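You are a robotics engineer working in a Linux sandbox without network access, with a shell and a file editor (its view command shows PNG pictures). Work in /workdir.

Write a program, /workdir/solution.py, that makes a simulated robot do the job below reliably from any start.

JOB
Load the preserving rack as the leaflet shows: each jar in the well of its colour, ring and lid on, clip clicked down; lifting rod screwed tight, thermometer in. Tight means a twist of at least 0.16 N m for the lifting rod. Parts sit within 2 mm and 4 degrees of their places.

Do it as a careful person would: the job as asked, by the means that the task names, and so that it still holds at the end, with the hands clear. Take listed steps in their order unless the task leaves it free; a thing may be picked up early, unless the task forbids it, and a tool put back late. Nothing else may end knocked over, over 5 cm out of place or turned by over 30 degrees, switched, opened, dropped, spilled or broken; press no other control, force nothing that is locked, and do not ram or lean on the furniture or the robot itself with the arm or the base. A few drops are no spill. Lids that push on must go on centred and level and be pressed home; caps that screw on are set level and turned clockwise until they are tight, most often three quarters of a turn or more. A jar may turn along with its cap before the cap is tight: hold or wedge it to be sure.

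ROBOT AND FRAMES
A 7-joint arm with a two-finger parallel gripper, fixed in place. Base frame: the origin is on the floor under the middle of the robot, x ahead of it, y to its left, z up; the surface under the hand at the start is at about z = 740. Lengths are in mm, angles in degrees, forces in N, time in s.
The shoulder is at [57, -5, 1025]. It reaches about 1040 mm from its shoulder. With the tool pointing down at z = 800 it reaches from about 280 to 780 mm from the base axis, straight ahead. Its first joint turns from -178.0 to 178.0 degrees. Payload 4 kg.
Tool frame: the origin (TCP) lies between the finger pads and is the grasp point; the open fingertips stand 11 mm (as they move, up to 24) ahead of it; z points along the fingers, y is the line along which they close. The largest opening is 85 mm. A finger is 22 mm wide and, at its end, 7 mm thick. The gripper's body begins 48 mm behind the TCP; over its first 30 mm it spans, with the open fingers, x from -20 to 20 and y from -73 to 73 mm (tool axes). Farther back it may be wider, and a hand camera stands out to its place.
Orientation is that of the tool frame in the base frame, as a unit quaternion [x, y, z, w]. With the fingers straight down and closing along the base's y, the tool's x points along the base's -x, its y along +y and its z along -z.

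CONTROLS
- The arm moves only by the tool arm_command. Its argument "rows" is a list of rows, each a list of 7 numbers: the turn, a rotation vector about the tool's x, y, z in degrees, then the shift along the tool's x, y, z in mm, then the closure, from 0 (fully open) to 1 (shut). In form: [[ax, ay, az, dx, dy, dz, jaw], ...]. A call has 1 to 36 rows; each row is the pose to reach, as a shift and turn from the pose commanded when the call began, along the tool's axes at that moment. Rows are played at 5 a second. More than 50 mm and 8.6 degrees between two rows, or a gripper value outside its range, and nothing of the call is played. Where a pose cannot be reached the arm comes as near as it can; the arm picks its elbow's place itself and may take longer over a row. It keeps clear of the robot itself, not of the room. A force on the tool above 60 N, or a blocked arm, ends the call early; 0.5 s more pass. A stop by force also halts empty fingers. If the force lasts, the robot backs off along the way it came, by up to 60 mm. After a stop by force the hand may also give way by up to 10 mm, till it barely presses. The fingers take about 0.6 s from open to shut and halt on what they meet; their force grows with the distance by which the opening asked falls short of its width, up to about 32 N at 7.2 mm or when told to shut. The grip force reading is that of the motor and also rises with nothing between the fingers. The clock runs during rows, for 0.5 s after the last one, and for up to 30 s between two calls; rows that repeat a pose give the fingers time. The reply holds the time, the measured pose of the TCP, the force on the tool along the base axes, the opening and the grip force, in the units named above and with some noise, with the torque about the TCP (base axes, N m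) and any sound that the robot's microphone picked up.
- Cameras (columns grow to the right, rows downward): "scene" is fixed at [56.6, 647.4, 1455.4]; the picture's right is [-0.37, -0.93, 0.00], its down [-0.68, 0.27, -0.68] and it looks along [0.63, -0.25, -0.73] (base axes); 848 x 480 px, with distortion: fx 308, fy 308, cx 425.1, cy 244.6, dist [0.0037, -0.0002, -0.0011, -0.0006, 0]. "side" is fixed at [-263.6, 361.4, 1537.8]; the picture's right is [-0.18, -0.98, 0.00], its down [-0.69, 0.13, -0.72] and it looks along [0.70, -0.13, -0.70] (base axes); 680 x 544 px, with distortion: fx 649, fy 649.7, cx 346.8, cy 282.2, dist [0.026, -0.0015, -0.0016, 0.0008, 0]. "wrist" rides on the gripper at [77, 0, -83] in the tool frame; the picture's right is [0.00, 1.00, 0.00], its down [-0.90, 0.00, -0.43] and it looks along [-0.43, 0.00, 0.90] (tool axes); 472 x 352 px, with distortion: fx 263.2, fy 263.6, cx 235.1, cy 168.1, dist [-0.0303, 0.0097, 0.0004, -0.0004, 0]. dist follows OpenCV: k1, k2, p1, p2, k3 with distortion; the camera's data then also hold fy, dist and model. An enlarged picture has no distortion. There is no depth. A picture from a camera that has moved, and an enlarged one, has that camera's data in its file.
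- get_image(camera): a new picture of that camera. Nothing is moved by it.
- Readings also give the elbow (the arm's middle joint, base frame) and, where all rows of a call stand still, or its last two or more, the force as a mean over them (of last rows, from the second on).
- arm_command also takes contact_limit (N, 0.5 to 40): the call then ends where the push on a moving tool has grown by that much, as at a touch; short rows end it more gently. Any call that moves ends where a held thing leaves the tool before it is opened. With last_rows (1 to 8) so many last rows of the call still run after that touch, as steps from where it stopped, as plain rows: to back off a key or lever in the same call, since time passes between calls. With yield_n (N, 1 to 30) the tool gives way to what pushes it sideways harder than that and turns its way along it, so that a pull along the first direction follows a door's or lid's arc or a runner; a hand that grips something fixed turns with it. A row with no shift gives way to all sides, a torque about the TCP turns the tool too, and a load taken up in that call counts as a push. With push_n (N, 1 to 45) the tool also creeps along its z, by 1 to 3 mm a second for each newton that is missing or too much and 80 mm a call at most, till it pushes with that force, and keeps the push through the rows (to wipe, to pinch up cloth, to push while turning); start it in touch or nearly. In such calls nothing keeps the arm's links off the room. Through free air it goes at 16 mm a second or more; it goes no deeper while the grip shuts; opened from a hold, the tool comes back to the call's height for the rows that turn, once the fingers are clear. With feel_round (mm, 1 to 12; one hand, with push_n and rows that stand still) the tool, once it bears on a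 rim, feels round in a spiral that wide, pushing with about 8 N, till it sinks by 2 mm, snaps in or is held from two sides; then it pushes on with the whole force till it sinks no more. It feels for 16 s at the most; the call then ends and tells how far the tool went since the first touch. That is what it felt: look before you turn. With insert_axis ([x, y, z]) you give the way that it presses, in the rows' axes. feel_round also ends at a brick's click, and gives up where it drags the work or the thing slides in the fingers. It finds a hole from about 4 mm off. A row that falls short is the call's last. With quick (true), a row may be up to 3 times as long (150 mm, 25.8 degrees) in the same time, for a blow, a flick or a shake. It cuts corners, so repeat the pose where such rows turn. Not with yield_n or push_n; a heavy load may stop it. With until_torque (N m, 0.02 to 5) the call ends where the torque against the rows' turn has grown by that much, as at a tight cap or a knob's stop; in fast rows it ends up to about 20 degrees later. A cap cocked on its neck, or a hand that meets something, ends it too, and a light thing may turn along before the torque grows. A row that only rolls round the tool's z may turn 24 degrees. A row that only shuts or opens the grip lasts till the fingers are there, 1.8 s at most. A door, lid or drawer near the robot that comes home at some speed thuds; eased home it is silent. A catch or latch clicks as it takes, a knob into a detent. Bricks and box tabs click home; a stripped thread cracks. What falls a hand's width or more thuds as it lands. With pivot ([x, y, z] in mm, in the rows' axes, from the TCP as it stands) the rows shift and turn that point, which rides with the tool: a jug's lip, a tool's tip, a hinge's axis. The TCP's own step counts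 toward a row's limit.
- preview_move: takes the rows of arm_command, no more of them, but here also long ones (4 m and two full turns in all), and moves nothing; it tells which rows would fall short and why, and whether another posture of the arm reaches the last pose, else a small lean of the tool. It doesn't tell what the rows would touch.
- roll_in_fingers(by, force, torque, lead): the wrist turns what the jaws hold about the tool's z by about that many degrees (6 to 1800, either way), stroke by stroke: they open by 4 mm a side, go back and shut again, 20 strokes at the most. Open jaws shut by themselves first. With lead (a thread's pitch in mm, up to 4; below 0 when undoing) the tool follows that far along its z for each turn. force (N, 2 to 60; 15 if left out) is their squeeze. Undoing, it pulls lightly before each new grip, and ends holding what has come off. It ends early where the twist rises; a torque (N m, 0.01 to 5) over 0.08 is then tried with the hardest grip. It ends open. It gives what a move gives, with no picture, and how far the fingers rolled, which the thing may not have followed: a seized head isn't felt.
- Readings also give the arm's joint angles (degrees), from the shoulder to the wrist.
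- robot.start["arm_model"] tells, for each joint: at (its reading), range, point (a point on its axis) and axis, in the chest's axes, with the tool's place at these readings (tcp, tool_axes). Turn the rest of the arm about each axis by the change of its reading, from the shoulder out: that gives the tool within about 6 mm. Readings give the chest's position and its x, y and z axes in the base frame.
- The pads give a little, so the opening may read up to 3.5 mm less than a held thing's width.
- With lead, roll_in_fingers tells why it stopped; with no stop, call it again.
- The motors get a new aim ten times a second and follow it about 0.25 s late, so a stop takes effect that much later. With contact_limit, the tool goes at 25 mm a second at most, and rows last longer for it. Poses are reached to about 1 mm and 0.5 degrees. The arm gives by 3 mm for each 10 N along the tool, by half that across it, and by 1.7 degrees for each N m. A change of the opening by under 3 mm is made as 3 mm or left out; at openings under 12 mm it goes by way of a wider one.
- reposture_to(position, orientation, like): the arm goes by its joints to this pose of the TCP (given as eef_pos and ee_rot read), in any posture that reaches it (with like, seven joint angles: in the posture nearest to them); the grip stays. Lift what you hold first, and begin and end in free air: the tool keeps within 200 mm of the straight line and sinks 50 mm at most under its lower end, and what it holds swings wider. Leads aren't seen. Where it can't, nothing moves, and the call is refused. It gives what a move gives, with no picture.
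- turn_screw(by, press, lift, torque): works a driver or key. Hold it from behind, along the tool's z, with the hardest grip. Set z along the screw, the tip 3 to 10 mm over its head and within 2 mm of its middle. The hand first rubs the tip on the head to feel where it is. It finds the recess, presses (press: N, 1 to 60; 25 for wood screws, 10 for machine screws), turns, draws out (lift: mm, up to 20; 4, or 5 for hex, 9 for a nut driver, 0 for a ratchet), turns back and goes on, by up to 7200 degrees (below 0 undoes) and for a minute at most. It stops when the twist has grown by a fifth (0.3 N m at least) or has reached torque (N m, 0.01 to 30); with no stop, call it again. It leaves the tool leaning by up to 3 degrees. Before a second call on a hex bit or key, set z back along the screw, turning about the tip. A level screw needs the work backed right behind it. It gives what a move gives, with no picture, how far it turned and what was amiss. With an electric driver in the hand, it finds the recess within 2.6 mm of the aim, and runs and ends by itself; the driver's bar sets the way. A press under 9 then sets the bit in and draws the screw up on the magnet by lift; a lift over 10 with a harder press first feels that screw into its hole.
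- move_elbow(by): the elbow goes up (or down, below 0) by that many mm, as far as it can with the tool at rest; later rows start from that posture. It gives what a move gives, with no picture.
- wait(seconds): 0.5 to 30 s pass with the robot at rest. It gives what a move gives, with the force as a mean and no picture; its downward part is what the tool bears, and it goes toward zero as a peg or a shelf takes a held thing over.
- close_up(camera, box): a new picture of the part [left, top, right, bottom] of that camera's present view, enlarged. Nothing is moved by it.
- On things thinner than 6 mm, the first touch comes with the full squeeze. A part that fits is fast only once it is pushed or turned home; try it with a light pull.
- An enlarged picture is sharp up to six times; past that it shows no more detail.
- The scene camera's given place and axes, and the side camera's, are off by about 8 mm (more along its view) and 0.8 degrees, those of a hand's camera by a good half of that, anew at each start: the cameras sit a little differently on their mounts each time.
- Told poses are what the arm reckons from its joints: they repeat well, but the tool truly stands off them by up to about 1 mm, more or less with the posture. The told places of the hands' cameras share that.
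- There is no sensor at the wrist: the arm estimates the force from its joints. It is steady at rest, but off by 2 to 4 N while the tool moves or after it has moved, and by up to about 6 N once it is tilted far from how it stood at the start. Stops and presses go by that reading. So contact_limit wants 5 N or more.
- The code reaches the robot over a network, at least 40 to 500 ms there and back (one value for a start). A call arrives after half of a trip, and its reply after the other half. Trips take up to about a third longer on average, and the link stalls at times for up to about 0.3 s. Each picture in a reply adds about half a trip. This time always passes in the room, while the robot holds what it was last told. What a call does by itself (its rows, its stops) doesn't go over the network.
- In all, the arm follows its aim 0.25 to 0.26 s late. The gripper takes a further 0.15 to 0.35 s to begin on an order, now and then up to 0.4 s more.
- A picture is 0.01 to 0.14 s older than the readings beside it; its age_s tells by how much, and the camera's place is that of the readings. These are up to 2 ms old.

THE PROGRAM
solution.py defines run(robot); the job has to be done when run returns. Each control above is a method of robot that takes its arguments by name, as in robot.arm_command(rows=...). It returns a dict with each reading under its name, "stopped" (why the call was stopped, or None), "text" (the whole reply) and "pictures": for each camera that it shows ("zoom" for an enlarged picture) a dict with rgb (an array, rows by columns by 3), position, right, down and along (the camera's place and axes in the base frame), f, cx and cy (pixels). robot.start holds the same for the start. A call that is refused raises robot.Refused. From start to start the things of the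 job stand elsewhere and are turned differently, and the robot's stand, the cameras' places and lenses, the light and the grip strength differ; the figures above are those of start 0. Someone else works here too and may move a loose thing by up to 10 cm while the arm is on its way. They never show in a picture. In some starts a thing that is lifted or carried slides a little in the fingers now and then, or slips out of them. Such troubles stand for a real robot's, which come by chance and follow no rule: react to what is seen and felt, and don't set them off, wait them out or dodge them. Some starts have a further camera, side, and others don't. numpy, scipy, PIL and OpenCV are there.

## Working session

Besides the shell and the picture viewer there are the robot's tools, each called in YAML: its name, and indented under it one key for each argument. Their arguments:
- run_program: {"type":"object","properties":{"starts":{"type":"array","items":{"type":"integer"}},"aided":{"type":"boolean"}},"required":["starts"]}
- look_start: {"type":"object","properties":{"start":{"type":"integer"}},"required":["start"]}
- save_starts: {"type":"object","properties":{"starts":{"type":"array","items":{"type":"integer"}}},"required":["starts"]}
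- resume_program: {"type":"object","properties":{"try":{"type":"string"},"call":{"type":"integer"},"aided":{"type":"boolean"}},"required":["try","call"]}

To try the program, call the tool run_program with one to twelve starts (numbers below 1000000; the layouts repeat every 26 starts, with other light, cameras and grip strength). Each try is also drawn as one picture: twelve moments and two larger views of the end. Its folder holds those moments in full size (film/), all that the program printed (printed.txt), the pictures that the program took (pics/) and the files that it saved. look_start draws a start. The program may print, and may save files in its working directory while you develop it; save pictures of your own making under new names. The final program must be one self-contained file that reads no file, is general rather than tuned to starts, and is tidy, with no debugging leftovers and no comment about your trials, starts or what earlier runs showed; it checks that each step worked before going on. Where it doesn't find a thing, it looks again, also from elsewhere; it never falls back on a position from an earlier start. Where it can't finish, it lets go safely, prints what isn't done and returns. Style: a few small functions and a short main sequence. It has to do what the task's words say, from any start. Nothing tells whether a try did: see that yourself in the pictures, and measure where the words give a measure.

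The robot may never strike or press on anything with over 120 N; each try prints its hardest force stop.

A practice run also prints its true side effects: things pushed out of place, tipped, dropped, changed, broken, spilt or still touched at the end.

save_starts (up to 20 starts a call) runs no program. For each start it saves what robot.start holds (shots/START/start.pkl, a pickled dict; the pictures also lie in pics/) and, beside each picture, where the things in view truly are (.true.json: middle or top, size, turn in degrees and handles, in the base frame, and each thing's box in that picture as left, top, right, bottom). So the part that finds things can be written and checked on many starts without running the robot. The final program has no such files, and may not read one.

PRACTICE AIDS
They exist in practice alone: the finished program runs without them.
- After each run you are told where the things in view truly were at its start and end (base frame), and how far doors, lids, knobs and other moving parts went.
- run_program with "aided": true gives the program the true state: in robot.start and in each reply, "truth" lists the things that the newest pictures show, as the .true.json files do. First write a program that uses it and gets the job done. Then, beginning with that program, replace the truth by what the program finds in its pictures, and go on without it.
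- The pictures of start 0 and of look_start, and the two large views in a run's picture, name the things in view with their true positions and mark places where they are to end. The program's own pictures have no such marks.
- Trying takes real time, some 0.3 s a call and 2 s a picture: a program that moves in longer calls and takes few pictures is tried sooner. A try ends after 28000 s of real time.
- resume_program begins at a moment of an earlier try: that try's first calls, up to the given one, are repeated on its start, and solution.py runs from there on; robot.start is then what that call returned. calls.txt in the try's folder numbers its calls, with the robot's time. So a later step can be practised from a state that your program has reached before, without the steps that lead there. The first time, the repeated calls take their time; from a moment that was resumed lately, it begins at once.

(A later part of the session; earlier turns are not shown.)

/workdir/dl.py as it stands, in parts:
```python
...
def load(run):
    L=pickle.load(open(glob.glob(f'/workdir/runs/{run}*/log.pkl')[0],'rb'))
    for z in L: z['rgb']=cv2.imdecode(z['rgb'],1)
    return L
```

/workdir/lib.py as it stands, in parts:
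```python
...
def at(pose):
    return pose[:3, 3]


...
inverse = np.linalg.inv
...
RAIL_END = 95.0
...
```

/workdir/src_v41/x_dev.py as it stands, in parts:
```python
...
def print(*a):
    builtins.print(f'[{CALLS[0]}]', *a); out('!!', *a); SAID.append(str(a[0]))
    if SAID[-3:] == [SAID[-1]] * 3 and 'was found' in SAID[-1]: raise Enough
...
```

```bash
cd /workdir; cat lg.sh top.py sh.py; sed -n 1,26p runs/042_start82/log.txt | cut -c1-200; grep -n "STEP 13" -A90 runs/042_start82/log.txt | cut -c1-220
```

```text
#!/bin/bash
# lg.sh RUN from to
awk -v a=$2 -v b=$3 '{n=substr($1,2)+0; if(n>=a&&n<=b)print}' /workdir/runs/$1*/log.txt | sed -E 's/stopped in row/row/; s/   +/ /g; s/\[ +/[/g; s/  +/ /g; s/look_again/look/; s/ t [0-9]+$//; s/-0\. /0 /g; s/\. / /g; s/\.\]/]/g' | cut -c1-${4:-170}
"top.py RUN:STEP ... : plan view of what the program knows"
import sys,glob,pickle,mock,solution as S; from solution import *; from vz import mont
ims=[]
for a in sys.argv[1:]:
    r,_,k=a.partition(':'); d=f'runs/{r}'; s=pickle.load(open(d+'/states.pkl','rb'))[int(k)] if k else pickle.load(open(d+'/state.pkl','rb'))
    im=np.full((620,760,3),255,np.uint8); px=lambda p:np.int32(np.c_[380-np.atleast_2d(p)[:,1]*.5,610-np.atleast_2d(p)[:,0]*.5])
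    cv2.polylines(im,[px(s['table'][:,0])],True,(255,0,0))
    for R in (720,950): cv2.circle(im,tuple(px(SHOULDER)[0]),R//2,(200,200,200))
    for n,p,_ in s['things']:
        t=Thing(KINDS[n],p)
        for q,z in zip(px(t.points),t.points[:,2]): cv2.circle(im,tuple(q),0,(0,0,255) if n in('lifting rod','thermometer') else (int(min(200,z-740)),120,0),-1)
    cv2.putText(im,a,(5,15),0,.6,(0,0,0)); ims.append(im)
mont(ims,'tmp/m.png',2,1)
"sh.py RUN first last [cols] [S]: pictures with fits (yellow before, magenta after)"
import sys; from vz import *; from dl import *; import lib
L=load(sys.argv[1]); K={k.name:k for k in (*STOCK,RACK,LEAFLET)}
idx=[int(i) for i in sys.argv[2].split(',')] if ',' in sys.argv[2] else list(range(len(L)))[slice(*[int(x) if x else None for x in sys.argv[2].split(':')])]
ims=[]
for i in idx:
    z=L[i]; v=View(z,z['tool'],z['width'],z['correction'])
    im=draw(z,v,[Thing(K[n],p1,1) for n,p0,p1,m in z['fits'][:1]] if len(sys.argv)<6 else [],S=float(sys.argv[4]) if len(sys.argv)>4 else 1)
    cv2.putText(im,f"{i%len(L)} {z['name']} "+' '.join(f'{m:.2f}' for *_,m in z['fits']),(4,16),0,.55,(0,255,255),2); ims.append(im)
mont(ims,'tmp/m.png',int(sys.argv[3]) if len(sys.argv)>3 else 3,1)
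[4]    repo [485.4, -145.0, 1030.1] F [-0.1, -0.7, -1.6] w 85.2   [-19.1, 20.3, -0.4, 84.4, 0.5, 75.4, -0.4]
[39]    repo [138.1, 443.2, 1030.3] F [-0.7, -1.0, 0.1] w 85.2   [78.5, 20.4, -2.2, 84.3, 1.1, 75.4, -1.0]
[155] cast [0.02, -0.0, -0.02] correction [2.1 2.5 1.3] [0.15, -0.25, 0.09]
[155]   rack [529.8 248.  740. ] yaw 45.1 tilt 0.0 m 0.80 v0 
[155]   leaflet [621.8 473.1 740. ] yaw 40.2 tilt 0.0 m 1.00 v5 
[155]   stand [844.7 153.1 740. ] yaw 135.1 tilt 0.0 m 1.00 v4 
[155]   ring board [451.7 482.5 740. ] yaw 133.8 tilt 0.0 m 0.98 v4 
[155]   lifting rod [866.2 -42.  755.8] yaw -118.1 tilt 84.5 m 0.99 v4 
[155]   clip [968.5 316.1 748. ] yaw -175.1 tilt 90.0 m 0.96 v2 
[155]   lid [569.9  42.1 740. ] yaw 0.0 tilt 0.0 m 0.94 v2 
[155]   clip [738.  234.4 748. ] yaw 161.3 tilt 90.0 m 0.94 v4 
[155]   clip [741.4  97.6 748. ] yaw -33.8 tilt 90.0 m 0.93 v4 
[155]   ring [446.8 549.8 755. ] yaw -47.4 tilt 0.0 m 0.91 v4 
[155]   lid [691. -46. 740.] yaw -0.0 tilt 0.0 m 0.91 v4 
[155]   lid [669.5  60.9 740. ] yaw 0.0 tilt 0.0 m 0.91 v5 
[155]   orange jar [293.2 351.  740. ] yaw -0.0 tilt 0.0 m 0.90 v6 
[155]   ring [450.3 421.7 755. ] yaw -46.1 tilt 0.0 m 0.90 v5 
[155]   clip [665.3 335.7 748. ] yaw -29.0 tilt 90.0 m 0.87 v5 
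[155]   ring [384.6 490.4 755. ] yaw -46.7 tilt 0.0 m 0.86 v5 
[155]   yellow jar [186.1 516.5 740. ] yaw -0.0 tilt 0.0 m 0.84 v4 
[155]   thermometer [671.8 162.1 760.6] yaw 43.0 tilt 80.0 m 0.84 v4 
[155]   ring [512.5 481.3 755. ] yaw -48.0 tilt 0.0 m 0.79 v4 
[155]   green jar [336.6 199.5 740. ] yaw -0.0 tilt 0.0 m 0.73 v2 
[155]   lid [ 577.2 -109.2  740. ] yaw 0.0 tilt 0.0 m 0.70 v3 
[155]   purple jar [299.5 537.3 740. ] yaw -0.0 tilt 0.0 m 0.64 v5 
[155] STEP 0 seat_jar purple
166:[510] STEP 13 seat_clip green
167-[510] approach clip polar [691.  29. 761.  -0.  -0.  32.] open 76 cost 0.0 t 866
168-[514]   look_again #84 clip m 0.73 d [0.7 0.7 0. ] [ 0.   0.  -0.2] [666.3 336.  748. ] yaw -29.3 tilt 90.0 
169-[514]   look_again #84 clip m 0.75 d [-0.4 -0.3  0. ] [0.  0.  0.1] [665.8 335.9 748. ] yaw -29.1 tilt 90.0 
170-[520]   width 61.2
171-[525]    arm_ [638.4, -26.3, 760.6] F [0.0, -1.7, -0.1] w 61.2 stopped in row 2: TOUCH  
172-[525]   lower [579.  -3. 760.  -0.   0.  60.] err [ 0.1 -0.1  0.2] [ 0.  -0.1 -0.3]
173-[527] approach clip polar [577.  -3. 763.  35. -20.  60.] open 76 cost 0.3 t 881
174-[531]   look_again #85 clip m 0.91 d [-0. -1.  0.] [-0.  -0.   0.2] [638.9 -25.3 748. ] yaw -32.3 tilt 90.0 
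175-[537]   width 61.2
176-[542]    arm_ [639.0, -39.7, 764.7] F [0.6, -1.0, 0.4] w 61.2 stopped in row 2: TOUCH  
177-[542]   lower [580.  -4. 765.  50.   1. -89.] err [ 0.2 -0.2 -0.1] [ 0.2 -0.1 -0.1]
178-[544] approach clip polar [580.  -2. 794.  -0.  -0.   0.] open 32 cost 0.0 t 896
179-[548]   look_again #86 clip m 0.96 d [ 0.4  0.4 -0. ] [0.  0.  0.1] [639.3 -25.  759. ] yaw 177.6 tilt 0.0 
180-[553]   width 16.1
181-[557]   rackcheck #87 n 122 plain 0.96
182-[560]    arm_ [464.0, 248.3, 846.2] F [0.6, -1.5, 1.1] w 16.1 stopped in row 2: TOUCH  
183-[560]   lower [473.  32. 845.  -0.   0. -77.] err [0.5 0.5 1.1] [-0.  -0.3  0.1]
184-[564]    arm_ [464.7, 248.2, 844.9] F [-1.3, -2.9, 23.6] w 16.1  heard: snap 
185-[567] STEP 14 seat_clip purple
186-[567] approach clip polar [718.  19. 762.   8.  -6.  52.] open 76 cost 0.5 t 923
187-[571]   look_again #88 clip m 0.91 d [-1.  -0.3 -0. ] [-0.   0.  -0.1] [739.  234.3 748. ] yaw 161.2 tilt 90.0 
188-[571]   look_again #88 clip m 0.76 d [0.5 0.1 0. ] [ 0. -0. -0.] [738.6 234.4 748. ] yaw 161.2 tilt 90.0 
189-[577]   width 60.7
190-[582]    arm_ [689.8, 11.1, 762.7] F [-0.2, -1.3, 0.3] w 60.7 stopped in row 2: TOUCH  
191-[582]   lower [630.   1. 763.   9.   5. 120.] err [ 0.4 -0.2 -0.3] [-0.3  0.1 -0.3]
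192-[584] approach clip polar [627.   2. 763. -39. -22. -61.] open 76 cost 0.0 t 938
193-[588]   look_again #89 clip m 0.88 d [-0.  -0.6 -0. ] [0.  0.  0.4] [690.1  10.8 748. ] yaw -148.6 tilt 90.0 
194-[594]   width 60.7
195-[599]    arm_ [639.1, -38.8, 768.0] F [1.5, -1.8, 1.8] w 60.7 stopped in row 2: TOUCH  
196-[599]   lower [580.  -4. 767.  45.   1. -89.] err [0.2 0.2 0.7] [-0.1 -0.4 -0. ]
197-[601] approach clip polar [580.  -2. 794.   0.   0.  -0.] open 32 cost 0.0 t 950
198-[605]   look_again #90 clip m 0.99 d [-0.4  0.1  0. ] [0. 0. 0.] [640.1 -24.3 759. ] yaw 177.6 tilt 0.0 
199-[610]   width 16.1
200-[614]   rackcheck #91 n 115 plain 0.99
201-[617]    arm_ [529.5, 314.7, 846.9] F [-0.7, -1.5, 1.1] w 16.1 stopped in row 2: TOUCH  
202-[617]   lower [565.  34. 846.   0.  -0. -79.] err [-0.1  0.   1.3] [-0.1 -0.1  0.1]
203-[621]    arm_ [530.5, 314.9, 845.3] F [-3.2, -3.2, 19.7] w 16.1  heard: snap 
204-[624] STEP 15 seat_clip yellow
205-[624] approach clip polar [955.  19. 770.  -0. -52.   0.] open 0 cost 2.1 t 972
206-[628]   look_again #92 clip m 0.84 d [-1.4  1.1 -0. ] [ 0.   0.  -0.3] [970.  315.1 748. ] yaw -175.3 tilt 90.0 
207-[628]   look_again #92 clip m 0.76 d [ 0.5 -0.1  0. ] [ 0.   0.  -0.2] [969.6 315.2 748. ] yaw -175.6 tilt 90.0 
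208-[636]    repo [485.0, 148.1, 1029.9] F [0.6, -1.7, 0.3] w 0.0   [18.6, 20.4, -0.7, 84.4, 0.4, 75.3, -0.3]
209-[651]    repo [138.1, 443.4, 1029.8] F [1.1, -1.4, -0.3] w 0.0   [78.5, 20.5, -2.1, 84.1, 0.8, 75.6, -0.6]
210-[743]   check_load #118 ring m 0.44 d [ 2.  -0.1 -0. ] [-0.   0.   0.4] [597.3 249.3 805.2] yaw 46.0 tilt 1.1 
211-[743]   found 0 184s lifti 866,-42,756:0.98 clip 906,352,760:0.93 therm 672,162,761:0.83 
212-[743] !! Trouble: no clip can be taken
213-[747]    repo [468.6, 188.0, 1030.0] F [0.4, -1.4, -0.5] w 0.0   [24.8, 20.4, 0.3, 84.3, 0.0, 75.5, 0.3]
214-[766]    repo [137.7, 442.9, 1029.7] F [-0.3, -1.2, -0.4] w 0.0   [78.4, 20.3, -2.2, 84.5, 0.9, 75.2, -0.8]
215-[854]   check_load #144 ring m 0.46 d [ 1.7 -0.5  0. ] [0.  0.  0.8] [597.4 248.9 805.2] yaw 46.4 tilt 1.1 
216-[854]   found 0 72s clip 906,352,760:0.96 lifti 866,-42,756:0.96 therm 672,162,761:0.83 
217-[854] !! Trouble: no clip can be taken
218-[858]    repo [469.2, 188.1, 1029.9] F [0.2, -0.8, -0.4] w 0.0   [25.0, 20.4, 0.7, 84.3, -0.3, 75.4, 0.5]
219-[873]    repo [138.0, 442.8, 1030.3] F [0.3, -2.1, -1.0] w 0.0   [78.0, 20.4, -2.7, 84.3, 1.1, 75.4, -0.9]
220-[961]   check_load #169 ring m 0.44 d [ 1.8 -0.3  0. ] [ 0.  -0.   0.5] [597.3 249.1 805.2] yaw 46.1 tilt 1.1 
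221-[961]   found 0 65s lifti 866,-42,756:0.98 clip 906,352,760:0.96 therm 672,162,761:0.81 
222-[961] !! Trouble: no clip can be taken
223-[965]    repo [469.5, 187.8, 1030.1] F [0.6, -2.7, 0.3] w 0.0   [24.0, 20.3, -0.6, 84.4, 0.2, 75.2, 0.2]
224-[980]    repo [138.3, 443.4, 1030.6] F [-0.7, -1.4, -0.2] w 0.0   [78.5, 20.4, -2.1, 84.2, 1.0, 75.4, -0.9]
225-[1068]   check_load #194 ring m 0.38 d [ 2.   0.2 -0. ] [-0. -0. -0.] [597.1 249.6 805.2] yaw 45.5 tilt 1.1 
226-[1068]   found 0 64s clip 907,352,760:0.96 lifti 866,-42,756:0.94 therm 672,162,762:0.84 
227-[1068] !! Trouble: no clip can be taken
228-[1072]    repo [467.5, 188.9, 1030.2] F [0.2, -2.2, 0.3] w 0.0   [25.4, 20.2, 1.0, 84.5, -0.3, 75.4, 0.7]
229-[1091]    repo [138.7, 442.7, 1030.0] F [-0.3, -2.0, -0.1] w 0.0   [78.0, 20.5, -2.5, 84.1, 0.9, 75.7, -0.3]
230-[1179]   check_load #220 ring m 0.36 d [ 2.2  0.3 -0. ] [ 0.   0.  -0.1] [597.2 249.7 805.2] yaw 45.5 tilt 1.1 
231-[1179]   found 0 50s clip 906,352,760:0.97 lifti 866,-42,756:0.94 therm 672,162,761:0.83 
232-[1179] !! Trouble: no clip can be taken
233-[1183]    repo [469.1, 188.4, 1029.9] F [0.0, -0.9, 0.1] w 0.0   [24.7, 20.4, 0.4, 84.2, -0.4, 75.5, 0.4]
234-[1198]    repo [138.0, 443.0, 1030.2] F [-0.5, -1.9, 0.4] w 0.0   [78.6, 20.4, -2.0, 84.2, 0.8, 75.5, -0.8]
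235-[1286]   check_load #245 ring m 0.44 d [ 1.8 -0.2 -0. ] [-0.   0.   0.3] [597.2 249.1 805.2] yaw 45.8 tilt 1.1 
236-[1286]   found 0 56s lifti 866,-42,756:0.97 clip 906,352,760:0.95 therm 671,162,763:0.83 
237-[1286] !! Trouble: no clip can be taken
238-[1290]    repo [468.3, 189.6, 1030.0] F [-1.4, -2.2, -1.8] w 0.0   [25.2, 20.5, 0.7, 84.1, -0.2, 75.6, 0.5]
239-[1305]    repo [138.3, 443.0, 1029.4] F [-1.4, -2.1, -1.5] w 0.0   [78.3, 20.5, -2.0, 84.2, 0.6, 75.5, -0.4]
240-[1393]   check_load #270 ring m 0.42 d [ 1.8  0.1 -0. ] [0.  0.  0.2] [597.1 249.4 805.2] yaw 45.7 tilt 1.1 
241-[1393]   found 0 48s lifti 866,-42,756:0.95 clip 906,352,760:0.94 therm 671,162,763:0.86 
242-[1393] !! Trouble: no clip can be taken
243-[1397]    repo [467.8, 188.6, 1030.2] F [0.1, -1.2, -0.4] w 0.0   [24.9, 20.4, 0.4, 84.2, -0.2, 75.6, 0.4]
244-[1412]    repo [137.9, 443.6, 1029.8] F [-0.1, -1.9, -0.6] w 0.0   [78.3, 20.6, -2.6, 84.1, 1.2, 75.6, -0.7]
245-[1504]   check_load #296 ring m 0.41 d [ 2.1  0.7 -0. ] [ 0.   0.  -0.6] [596.9 249.9 805.2] yaw 45.0 tilt 1.1 
246-[1504]   found 0 51s lifti 866,-42,756:0.98 clip 907,352,760:0.96 therm 672,162,761:0.83 
247-[1504] !! Trouble: no clip can be taken
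248-[1508]    repo [467.8, 189.9, 1030.2] F [-1.0, -1.8, -0.8] w 0.0   [26.0, 20.2, 1.5, 84.4, -0.4, 75.3, 0.3]
249-[1523]    repo [138.1, 443.1, 1029.6] F [-0.5, -0.2, -0.7] w 0.0   [78.6, 20.3, -1.6, 84.5, 0.3, 75.2, -0.4]
250-[1615]   check_load #322 ring m 0.46 d [ 1.6 -0.7 -0. ] [ 0. -0.  1.] [597.5 248.7 805.2] yaw 46.6 tilt 1.1 
251-[1615]   found 0 52s clip 906,352,760:0.96 lifti 866,-42,756:0.95 therm 671,162,762:0.83 
252-[1615] !! Trouble: no clip can be taken
253-[1619]    repo [469.2, 187.7, 1029.7] F [-0.1, -1.7, -0.7] w 0.0   [23.9, 20.4, -0.7, 84.3, 0.1, 75.3, 0.2]
254-[1638]    repo [138.6, 442.7, 1030.4] F [-0.7, -2.5, -1.2] w 0.0   [77.9, 20.5, -2.8, 84.2, 1.1, 75.6, -0.8]
255-[1726]   check_load #348 ring m 0.44 d [ 1.6 -0.2  0. ] [-0.  -0.   0.7] [597.2 249.  805.2] yaw 46.3 tilt 1.1 
256-[1726]   found 0 43s clip 906,351,760:0.96 lifti 866,-42,756:0.96 therm 672,162,761:0.84 
```

View /workdir/runs/042_start82/film.png

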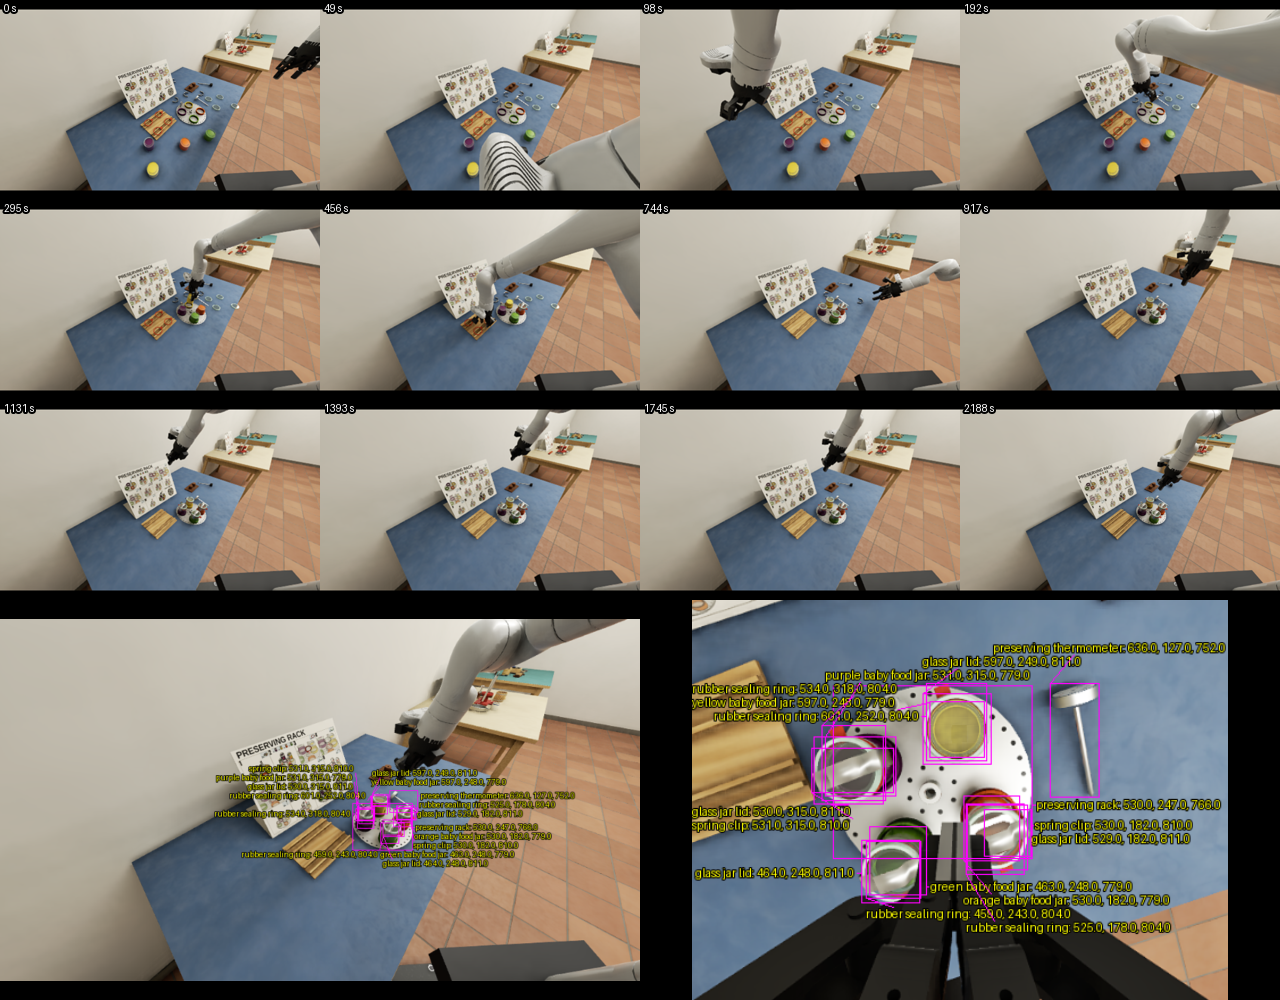

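```bash
cd /workdir; python top.py 042_start82:15 042_start82; cp tmp/m.png tmp/m1.png; cat t15.py; python t15.py 042_start82,906,352,640,4 ; cp tmp/m.png tmp/m2.png; ./lg.sh 042_start91 500 940 200
```

```text
"t15.py RUN x y [from_call] : survey views that show a place"
import sys; from vz import *; from dl import *; import lib
ims=[]
for spec in sys.argv[1:]:
  r,x,y,c,n=spec.split(','); L=load(r); p=np.array([float(x),float(y),750]); k=0
  for z in L:
    if z['call']>int(c) and k<int(n):
        v=View(z,z['tool'],z['width'],z['correction'])
        u=v.project(p)
        if seeing([v],p) and 40<u[0]<430 and 40<u[1]<310:
            s=110*v.focal/np.linalg.norm(v.eye-p)
            im=cv2.getRectSubPix(np.ascontiguousarray(z['rgb'][:,:,::-1]),(int(2*s),int(2*s)),tuple(map(float,u)))
            im=cv2.resize(im,(380,380),interpolation=cv2.INTER_CUBIC); k+=1
            for nm,p0,p1,m in z['fits'][:1]:
                K={k.name:k for k in STOCK}[nm]
                for q in v.project(placed_edges(K.outline,p0,v.eye)[0]): cv2.circle(im,tuple(np.int32((q-u)*190/s+190)),1,(0,255,255),-1)
            cv2.putText(im,f"{r} {z['call']} {z['name']}",(4,16),0,.5,(0,255,255),1); ims.append(im)
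mont(ims,'tmp/m.png',4,1)
[503] look #93 ring m 0.75 d [0.9 0 0 ] [0 0 2.4] [542.6 437.9 755 ] yaw -81.6 tilt 0.0 
[503] look #93 ring m 0.74 d [-0.1 0 0 ] [0 0 -0] [542.6 438.1 755 ] yaw -81.6 tilt 0.0 
[513] slide_ring #94 ring board m 1.00 d [-1.6 -0.1 0 ] [0 0 0.2] [593.5 392.5 740 ] yaw 98.9 tilt 0.0 
[513] slide_ring #94 ring m 0.86 d [1.4 0 0 ] [0 0 -0] [628 450.6 755 ] yaw -82.8 tilt 0.0 
[513] slide_ring #94 ring m 0.52 d [3.5 -4.5 0 ] [0 0 4.6] [558 308.1 755 ] yaw -77.0 tilt 0.0 
[513] approach ring polar [574 28 772 0 0 75] open 19 cost 0.0
[517] look #95 ring m 0.60 d [-2.7 3.1 0 ] [0 0 -6.5] [560.4 311.3 755 ] yaw -83.5 tilt 0.0 
[517] look #95 ring m 0.64 d [-0.2 0.1 0 ] [0 0 -0.1] [560.4 311.5 755 ] yaw -83.6 tilt 0.0 
[521] look #96 ring m 0.66 d [0 0.1 0 ] [0 0 0.1] [560.5 311.6 755 ] yaw -83.5 tilt 0.0 
[521] look #96 ring m 0.68 d [-0.1 0.1 0 ] [0 0 -0] [560.6 311.7 755 ] yaw -83.6 tilt 0.0 
[526] width 12.0
[531] rackcheck #97 n 100 plain 1.00
[533] regauge #98 ring m 0.00 d [2.8 0.3 -1.9] [-0.1 3.1 0.6] [498.8 147.4 850.8] yaw 91.1 tilt 3.0 
[533] !! Trouble: the ring is not in the fingers
[540] lower [574 28 772 0 0 68] err [1.5 0.5 -3.5] [-0.2 -0.3 0 ]
[545] repo [455.5, 214.2, 1030.0] F [1.0, -0.5, -1.7] w 18.8 [29.2, 20.3, 1.5, 84.4, -0.6, 75.4, 1.0]
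[564] repo [315.7, 370.0, 1030.0] F [2.0, -1.3, -0.6] w 18.8 [53.0, 20.2, -2.9, 84.7, 0.8, 75.0, -0.4]
[660] check_load #126 ring m 1.00 d [0.5 0 0 ] [0 0 -0] [504.4 56.2 806.5] yaw -88.5 tilt 0.8 
[660] found 0 210s ring 629,453,755:0.80 LACK ring
[679] repo [347.9, 346.0, 1030.0] F [0.8, -1.1, -0.2] w 18.8 [49.4, 20.3, -0.8, 84.4, 0.2, 75.3, 0.0]
[771] found 1 10s ring 564,311,751:0.91 
[771] approach ring polar [574 28 767 13 -5 67] open 19 cost 4.0
[775] look #154 ring m 0.73 d [0.8 -0.7 0 ] [0 0 0.1] [563.7 310 750.7] yaw -85.6 tilt 13.4 
[775] look #154 ring m 0.81 d [-0.2 0.4 0 ] [0 0 -0.2] [564 310.3 750.7] yaw -85.8 tilt 13.4 
[778] arm_ [568.2, 266.1, 766.1] F [1.4, -0.9, 1.2] w 18.8 row 1: TOUCH 
[780] width 9.2
[783] !! Trouble: the ring did not arrive
[787] repo [473.3, 178.7, 1029.9] F [1.2, 0.3, -0.6] w 9.2 [22.7, 20.4, -0.6, 84.3, 0.1, 75.4, 0.3]
[806] repo [327.4, 362.0, 1029.4] F [2.2, -0.2, -0.1] w 9.2 [52.4, 20.6, -1.5, 84.2, 0.6, 75.5, -0.5]
[902] check_load #182 ring m 1.00 d [0.5 -0.1 0 ] [0 0 -0] [504.3 56.2 806.5] yaw -88.5 tilt 0.8 
[902] found 0 83s ring 629,452,755:0.79 LACK ring
[922] found 1 (0, 9, 20, 40, 68) 11s ring 564,311,751:0.95 
[922] approach ring polar [574 28 767 13 -6 67] open 19 cost 4.0
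[926] look #188 ring m 0.82 d [0.7 -1 0 ] [0 0 0.4] [563.5 309.9 750.9] yaw -84.8 tilt 13.9 
[926] look #188 ring m 0.84 d [-0.2 0.4 0 ] [0 0 -0.2] [563.8 310.1 750.9] yaw -85.0 tilt 13.9 
[931] width 9.2
[934] !! Trouble: the ring did not arrive
[938] repo [472.9, 177.9, 1030.0] F [1.0, -1.2, 0.5] w 9.2 [23.1, 20.3, 0.1, 84.4, -0.2, 75.4, 0.7]
```

View /workdir/tmp/m1.png

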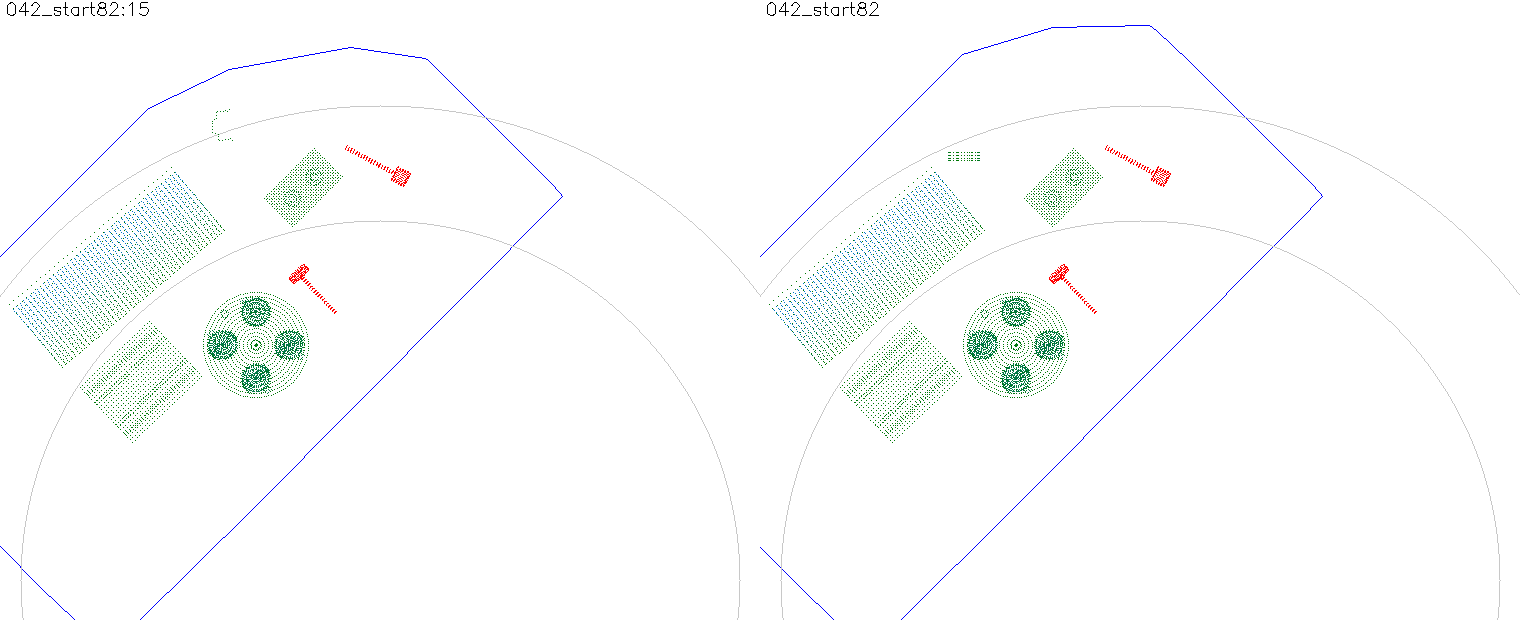

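View /workdir/tmp/m2.png

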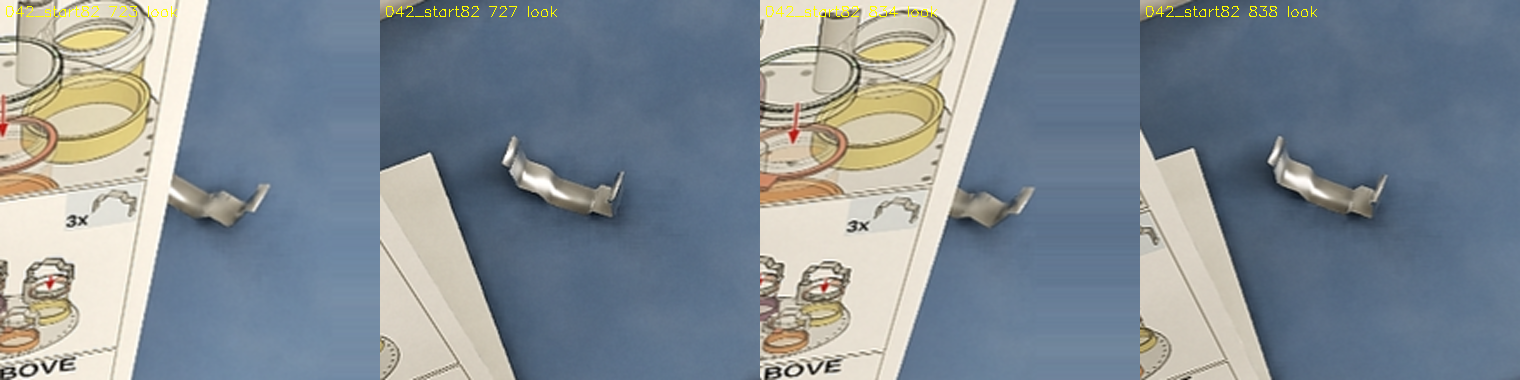

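```bash
cd /workdir; python sh.py 042_start91 93,94,95,96,97,98,154,188 4 1; ./lg.sh 042_start91 940 2000 200 | grep -E "approach|width|arm_|look #"
```

```text
[1081] approach ring polar [574 28 767 12 -6 67] open 19 cost 4.0
[1085] look #224 ring m 0.81 d [0.9 -0.6 0 ] [0 0 0.4] [563.7 310 750.8] yaw -84.6 tilt 13.6 
[1085] look #224 ring m 0.83 d [-0.2 0.3 0 ] [0 0 -0.2] [563.9 310.2 750.8] yaw -84.8 tilt 13.6 
[1090] width 8.4
[1232] approach ring polar [574 28 767 13 -5 68] open 19 cost 4.0
[1236] look #258 ring m 0.77 d [0.9 -0.7 0 ] [0 0 0.2] [563.7 310 750.9] yaw -84.4 tilt 13.7 
[1236] look #258 ring m 0.83 d [-0.2 0.3 0 ] [0 0 -0.2] [564 310.3 750.9] yaw -84.6 tilt 13.7 
[1241] width 9.2
[1383] approach ring polar [574 28 768 12 -5 67] open 19 cost 4.0
[1387] look #292 ring m 0.97 d [0.7 -0.5 0 ] [0 0 0.4] [563.8 310 751.3] yaw -84.8 tilt 13.3 
[1387] look #292 ring m 0.94 d [-0.1 0.2 0 ] [0 0 -0.2] [564 310.2 751.3] yaw -85.0 tilt 13.3 
[1390] arm_ [567.8, 267.1, 765.8] F [1.2, -0.1, 1.8] w 19.2 row 1: TOUCH 
[1392] width 8.4
[1534] approach ring polar [575 28 767 13 -6 69] open 19 cost 4.0
[1538] look #326 ring m 0.78 d [0.7 -0.7 0 ] [0 0 0.3] [563.5 309.9 750.9] yaw -82.7 tilt 13.9 
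[1538] look #326 ring m 0.83 d [-0.2 0.3 0 ] [0 0 -0.2] [563.8 310.1 750.9] yaw -82.9 tilt 13.9 
[1543] width 9.7
[1685] approach ring polar [575 28 767 12 -6 69] open 19 cost 4.0
[1689] look #360 ring m 0.81 d [0.8 -0.7 0 ] [0 0 0.3] [563.9 309.8 750.5] yaw -83.1 tilt 13.6 
[1689] look #360 ring m 0.82 d [-0.2 0.3 0 ] [0 0 -0.2] [564.2 310.1 750.5] yaw -83.4 tilt 13.6 
[1694] width 9.7
[1836] approach ring polar [575 28 767 13 -6 69] open 19 cost 4.0
[1840] look #394 ring m 0.91 d [1 -0.9 0 ] [0 0 0.4] [563.9 309.8 750.9] yaw -83.0 tilt 13.9 
[1840] look #394 ring m 0.81 d [-0.2 0.4 0 ] [0 0 -0.2] [564.2 310 750.9] yaw -83.2 tilt 13.9 
[1843] arm_ [570.0, 266.6, 766.1] F [1.4, -1.6, 0.7] w 19.6 row 1: TOUCH 
[1845] width 8.8
[1987] approach ring polar [576 28 767 13 -5 70] open 19 cost 4.0
[1991] look #428 ring m 0.94 d [0.7 -0.7 0 ] [0 0 0.3] [564 309.8 750.9] yaw -82.3 tilt 13.5 
[1991] look #428 ring m 0.88 d [-0.2 0.3 0 ] [0 0 -0.2] [564.3 310 750.9] yaw -82.5 tilt 13.5 
[1996] width 9.9
```

View /workdir/tmp/m.png

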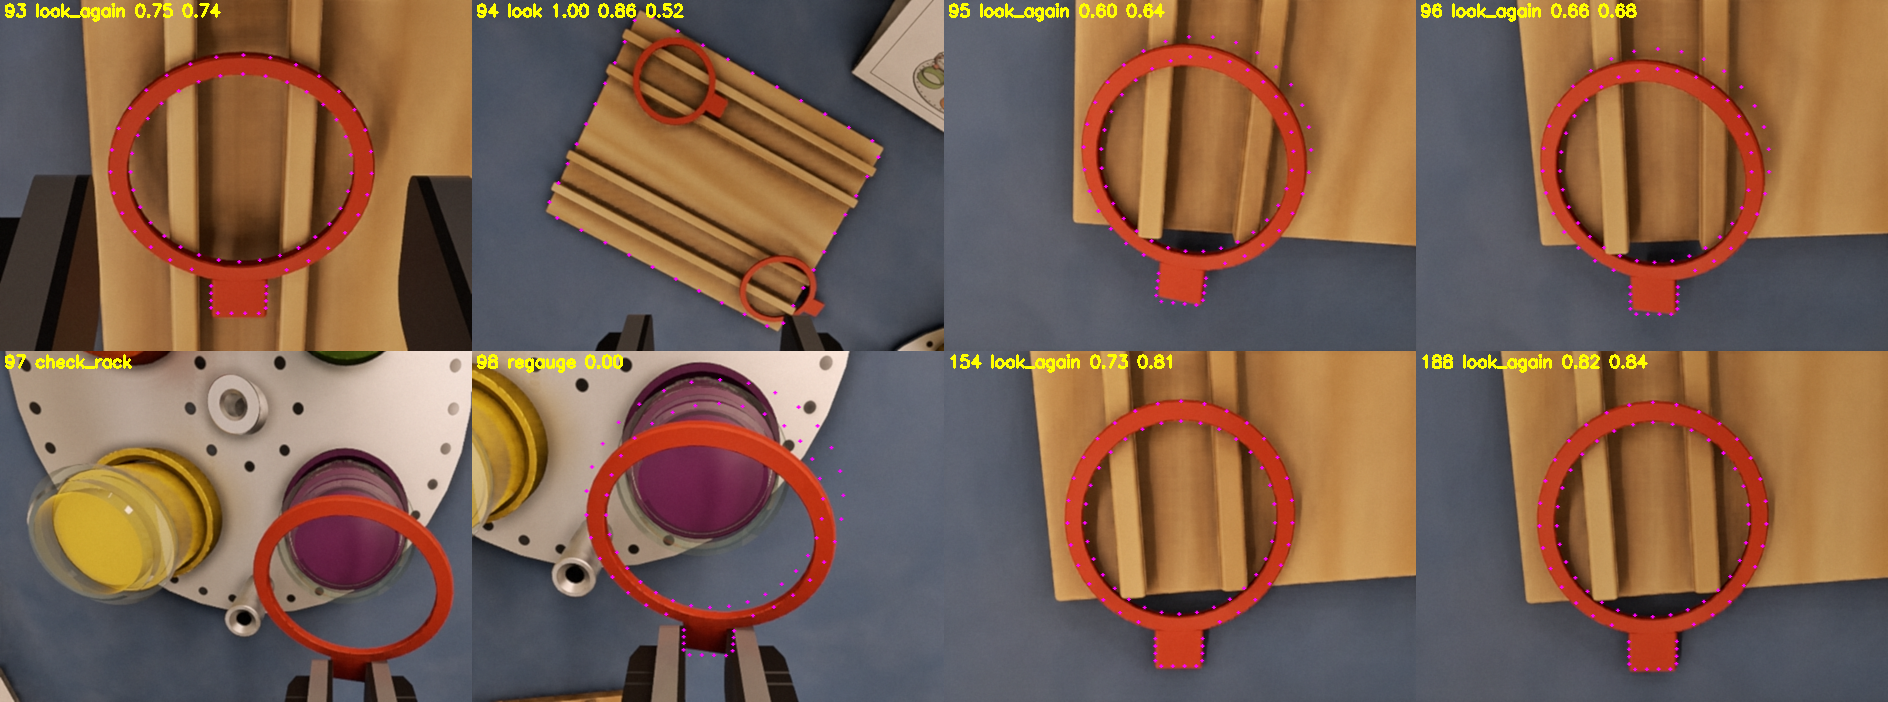

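```bash
cd /workdir; cat > t39.py <<'P'
"where a pushed ring ends relative to the rail ends"
import pickle,glob,sys
from lib import *
np.set_printoptions(suppress=True,precision=1,linewidth=200)
rows=[]
for r in sorted(glob.glob('runs/038_*')+glob.glob('runs/04[012]_*')):
    P=pickle.load(open(r+'/log.pkl','rb')); S=pickle.load(open(r+'/states.pkl','rb'))
    if 0 not in S: continue
    b0=[p for n,p,_ in S[0]['things'] if n=='ring board'][0]
    s=''
    for i,z in enumerate(P[:-1]):
        f=z['fits']
        if f and f[0][0]=='ring board' and P[i+1]['fits'] and P[i+1]['fits'][0][0]=='ring' and P[i-1]['fits']:
            old,new=f[0][1],f[0][2]; before=P[i-1]['fits'][-1][2]; after=P[i+1]['fits'][-1][2]
            side=np.sign((inverse(new)@after)[0,0])
            x=lambda b,p:side*at(inverse(b)@p)[0]
            d=RAIL_END-22-x(old,before)
            rows.append((d,x(old,after)-x(old,before)-d,x(old,new),RAIL_END-x(new,after)))
            s+=f' | push {d:.0f} over {rows[-1][1]:.1f} board {rows[-1][2]:.1f} gap {rows[-1][3]:.1f}'
    print(r[5:],s)
R=np.array(rows); R=R[abs(R[:,1])<10]; print(R.mean(0),R.std(0)); 
for lo,hi in((0,15),(15,60),(60,200)):
    k=(R[:,0]>lo)&(R[:,0]<=hi); print(lo,hi,k.sum(),R[k].mean(0),R[k].std(0),R[k].min(0),R[k].max(0))
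P
python t39.py | cut -c1-220
```

```text
038_start49  | push 30 over 1.2 board 0.5 gap 21.4 | push 30 over 1.4 board 0.9 gap 21.6 | push 125 over 2.7 board 3.3 gap 22.9 | push 125 over 3.0 board 1.5 gap 20.7
038_start50  | push 29 over 1.2 board 0.5 gap 21.3 | push 30 over 1.2 board 0.0 gap 20.8 | push 124 over 3.8 board 2.6 gap 21.1 | push 124 over 4.0 board 2.8 gap 21.1
038_start51  | push 30 over 0.8 board 0.8 gap 22.0 | push 30 over 1.1 board 1.0 gap 22.0 | push 124 over 2.8 board 2.3 gap 21.7 | push 125 over 2.8 board 2.6 gap 22.0
038_start52  | push 30 over 2.2 board 1.6 gap 21.5 | push 30 over 2.5 board 0.7 gap 20.3 | push 125 over 3.8 board 3.1 gap 21.5 | push 125 over 3.9 board 2.9 gap 21.2
038_start53  | push 30 over 1.8 board 1.3 gap 21.7 | push 29 over 1.7 board 1.2 gap 21.5 | push 124 over 4.7 board 2.4 gap 20.0 | push 125 over 3.5 board 2.6 gap 21.4
038_start54  | push 30 over 0.9 board 1.8 gap 23.0 | push 29 over 1.3 board 0.6 gap 21.4 | push 124 over 3.1 board 3.1 gap 22.3
038_start55  | push 30 over 0.4 board 0.4 gap 22.1
038_start56  | push 30 over 1.8 board 0.7 gap 21.0 | push 30 over 2.0 board 0.5 gap 20.6 | push 125 over 2.9 board 3.6 gap 23.0 | push 124 over 3.4 board 3.4 gap 22.2
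038_start57  | push 30 over 1.8 board 0.2 gap 20.5 | push 30 over 1.0 board 0.9 gap 21.9 | push 125 over 4.1 board 2.8 gap 20.9 | push 125 over 3.1 board 2.3 gap 21.4
038_start58  | push 30 over 1.5 board 0.5 gap 21.1 | push 30 over 1.5 board 1.0 gap 21.5 | push 125 over 4.3 board 3.9 gap 21.9 | push 125 over 5.2 board 1.8 gap 18.7
038_start59  | push 30 over 0.9 board 0.7 gap 21.8 | push 30 over 1.0 board 0.4 gap 21.4 | push 125 over 3.1 board 2.3 gap 21.4 | push 125 over 3.9 board 3.9 gap 22.3
038_start60  | push 30 over 0.8 board 1.2 gap 22.5 | push 30 over 2.2 board 0.4 gap 20.2 | push 125 over 4.2 board 3.3 gap 21.5 | push 125 over 4.9 board 4.3 gap 21.7
040_start61  | push 30 over 1.2 board 0.7 gap 21.6 | push 30 over 1.4 board 0.1 gap 20.8 | push 124 over 3.5 board 3.0 gap 21.8 | push 125 over 3.4 board 4.4 gap 23.4
040_start62  | push 30 over -0.2 board 0.9 gap 23.2 | push 30 over 0.9 board 1.2 gap 22.4 | push 124 over 2.9 board 3.1 gap 22.5 | push 125 over 3.1 board 2.8 gap 21.9
040_start63  | push 30 over 1.6 board 1.3 gap 21.9 | push 30 over 0.4 board 0.2 gap 21.9 | push 124 over 3.6 board 3.3 gap 22.0 | push 125 over 3.9 board 3.1 gap 21.4
040_start64  | push 30 over 0.3 board 0.3 gap 22.0 | push 30 over 0.7 board 0.8 gap 22.2 | push 125 over 4.1 board 2.6 gap 20.8 | push 125 over 4.7 board 3.2 gap 20.9
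040_start65  | push 30 over 1.5 board 0.2 gap 20.8 | push 30 over 1.5 board 0.9 gap 21.5 | push 125 over 4.5 board 1.9 gap 19.5 | push 125 over 3.3 board 2.4 gap 21.4
040_start66  | push 30 over 0.4 board 0.6 gap 22.3 | push 30 over 1.2 board 0.4 gap 21.2 | push 125 over 4.3 board 2.8 gap 20.8 | push 125 over 2.9 board 2.6 gap 21.8
040_start67  | push 30 over 0.8 board 0.4 gap 21.7 | push 30 over 0.6 board 0.7 gap 22.2 | push 125 over 2.6 board 3.4 gap 23.1 | push 124 over 3.7 board 2.8 gap 21.4
040_start68  | push 30 over 1.6 board 0.1 gap 20.5 | push 30 over 1.6 board 0.6 gap 21.1 | push 125 over 4.5 board 3.6 gap 21.5 | push 125 over 4.0 board 3.1 gap 21.4
040_start69  | push 30 over 1.7 board 0.4 gap 20.7
040_start70  | push 30 over 1.1 board 0.7 gap 21.7 | push 30 over 1.8 board 0.3 gap 20.6 | push 125 over 3.4 board 2.6 gap 21.5 | push 125 over 4.5 board 2.8 gap 20.6
040_start71  | push 30 over 1.0 board 0.5 gap 21.5 | push 30 over 1.2 board 0.3 gap 21.1 | push 125 over 2.5 board 2.0 gap 21.8 | push 125 over 3.8 board 2.3 gap 20.7
040_start72  | push 30 over 0.8 board 1.1 gap 22.3 | push 30 over 1.6 board 1.5 gap 22.1 | push 125 over 2.7 board 3.2 gap 22.8 | push 125 over 3.2 board 2.3 gap 21.4
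041_start73  | push 30 over 1.7 board 0.8 gap 21.1 | push 30 over 2.3 board 0.4 gap 20.2 | push 125 over 3.9 board 2.1 gap 20.3 | push 125 over 3.9 board 2.3 gap 20.8
041_start74  | push 30 over 0.4 board 1.0 gap 22.6 | push 29 over 0.9 board 1.0 gap 22.2 | push 125 over 3.0 board 3.7 gap 23.1 | push 124 over 3.7 board 3.1 gap 21.8
041_start75  | push 30 over 2.4 board 0.7 gap 20.4 | push 30 over 1.1 board 0.3 gap 21.3 | push 124 over 3.6 board 2.3 gap 20.9 | push 124 over 4.1 board 2.9 gap 21.2
041_start76  | push 30 over 1.3 board 0.9 gap 21.7 | push 30 over 1.9 board 0.8 gap 20.9 | push 124 over 4.7 board 3.5 gap 21.1 | push 125 over 3.5 board 3.7 gap 22.6
041_start77  | push 30 over 0.9 board 1.3 gap 22.5 | push 30 over 2.0 board 1.2 gap 21.2 | push 125 over 4.8 board 3.5 gap 21.0 | push 125 over 4.9 board 3.3 gap 20.8
041_start78  | push 30 over 1.3 board 1.0 gap 21.9 | push 30 over 1.0 board 0.3 gap 21.4 | push 125 over 2.9 board 2.2 gap 21.5 | push 124 over 2.9 board 2.6 gap 21.9
041_start79  | push 30 over 1.4 board 1.0 gap 21.8 | push 30 over 0.7 board 0.5 gap 21.7 | push 125 over 3.1 board 3.2 gap 22.4 | push 124 over 2.8 board 3.3 gap 22.8
041_start80  | push 30 over 1.7 board 0.8 gap 21.3 | push 30 over 1.7 board 0.0 gap 20.4 | push 125 over 4.0 board 3.3 gap 21.6 | push 125 over 4.2 board 2.3 gap 20.3
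041_start81  | push 30 over 1.1 board 1.0 gap 22.0 | push 30 over 1.8 board 0.8 gap 21.1 | push 125 over 4.5 board 2.6 gap 20.4 | push 124 over 4.2 board 2.8 gap 20.8
041_start87  | push 30 over 0.8 board 0.4 gap 21.6 | push 30 over 1.5 board 1.1 gap 21.7 | push 125 over 2.6 board 3.0 gap 22.7 | push 125 over 3.6 board 2.8 gap 21.4
041_start95  | push 30 over 0.8 board 1.1 gap 22.4 | push 30 over 2.1 board 1.3 gap 21.4 | push 125 over 4.4 board 4.0 gap 22.0 | push 124 over 3.3 board 3.1 gap 22.1
041_start97  | push 30 over 1.6 board 0.5 gap 20.9 | push 30 over 1.7 board 0.9 gap 21.3 | push 125 over 4.4 board 2.0 gap 19.8 | push 125 over 4.6 board 1.9 gap 19.5
042_start82  | push 30 over 0.4 board 0.3 gap 21.9 | push 30 over 1.0 board 1.0 gap 22.0 | push 125 over 4.5 board 3.3 gap 21.2 | push 125 over 3.2 board 1.9 gap 20.9
042_start83  | push 30 over 1.3 board 0.7 gap 21.5 | push 30 over 1.8 board 0.5 gap 20.8 | push 125 over 3.9 board 3.5 gap 21.9 | push 125 over 3.3 board 3.0 gap 22.1
042_start84  | push 30 over 0.7 board 0.8 gap 22.1 | push 30 over 1.8 board 0.8 gap 21.0 | push 125 over 3.8 board 3.4 gap 21.9 | push 125 over 4.2 board 2.2 gap 20.2
042_start85  | push 29 over 0.7 board 0.8 gap 22.1 | push 30 over 1.0 board 0.5 gap 21.5 | push 125 over 3.8 board 3.4 gap 21.9 | push 124 over 3.1 board 1.9 gap 21.0
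042_start86  | push 30 over 1.4 board 0.5 gap 21.2 | push 30 over 1.7 board 1.1 gap 21.5 | push 125 over 2.6 board 2.7 gap 22.4 | push 125 over 4.5 board 3.4 gap 21.1
042_start88  | push 30 over 0.9 board 0.7 gap 21.9 | push 30 over 0.4 board 0.7 gap 22.3 | push 125 over 3.0 board 3.2 gap 22.4 | push 124 over 3.5 board 2.2 gap 20.8
042_start89  | push 30 over 1.5 board 1.4 gap 22.0 | push 30 over 1.6 board 0.6 gap 21.1 | push 125 over 4.4 board 3.6 gap 21.6 | push 124 over 4.1 board 2.5 gap 20.7
042_start90  | push 30 over 1.3 board 0.9 gap 21.7 | push 30 over 1.1 board 0.9 gap 21.9 | push 125 over 4.2 board 3.4 gap 21.5 | push 124 over 3.0 board 3.3 gap 22.6
042_start91  | push 30 over 0.7 board 0.4 gap 21.6 | push 29 over 0.2 board 0.6 gap 22.5 | push 124 over 3.5 board 1.6 gap 20.2
042_start92  | push 30 over 0.6 board 0.6 gap 22.0 | push 30 over 1.1 board 0.8 gap 21.8 | push 125 over 2.9 board 2.4 gap 21.7 | push 125 over 3.6 board 2.3 gap 20.9
042_start93  | push 30 over 0.9 board 0.5 gap 21.6 | push 30 over 0.1 board 0.4 gap 22.3 | push 125 over 3.6 board 3.2 gap 21.9 | push 125 over 3.3 board 2.3 gap 21.3
042_start94  | push 30 over 1.3 board 0.6 gap 21.2 | push 30 over 0.7 board 0.8 gap 22.2 | push 124 over 3.8 board 4.3 gap 22.8 | push 124 over 3.2 board 2.1 gap 21.0
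[76.2  2.4  1.8 21.5] [47.4  1.4  1.2  0.8]/workdir/t39.py:23: RuntimeWarning: Mean of empty slice.
  k=(R[:,0]>lo)&(R[:,0]<=hi); print(lo,hi,k.sum(),R[k].mean(0),R[k].std(0),R[k].min(0),R[k].max(0))
numpy/_core/_methods.py:136: RuntimeWarning: invalid value encountered in divide
  ret = um.true_divide(
numpy/_core/_methods.py:222: RuntimeWarning: Degrees of freedom <= 0 for slice
  ret = _var(a, axis=axis, dtype=dtype, out=out, ddof=ddof,
numpy/_core/_methods.py:180: RuntimeWarning: invalid value encountered in divide
  arrmean = um.true_divide(arrmean, div, out=arrmean,
numpy/_core/_methods.py:211: RuntimeWarning: invalid value encountered in divide
  ret = um.true_divide(
Traceback (most recent call last):
  File "/workdir/t39.py", line 23, in <module>
    k=(R[:,0]>lo)&(R[:,0]<=hi); print(lo,hi,k.sum(),R[k].mean(0),R[k].std(0),R[k].min(0),R[k].max(0))
                                                                             ~~~~~~~~^^^
ValueError: zero-size array to reduction operation minimum which has no identity
```

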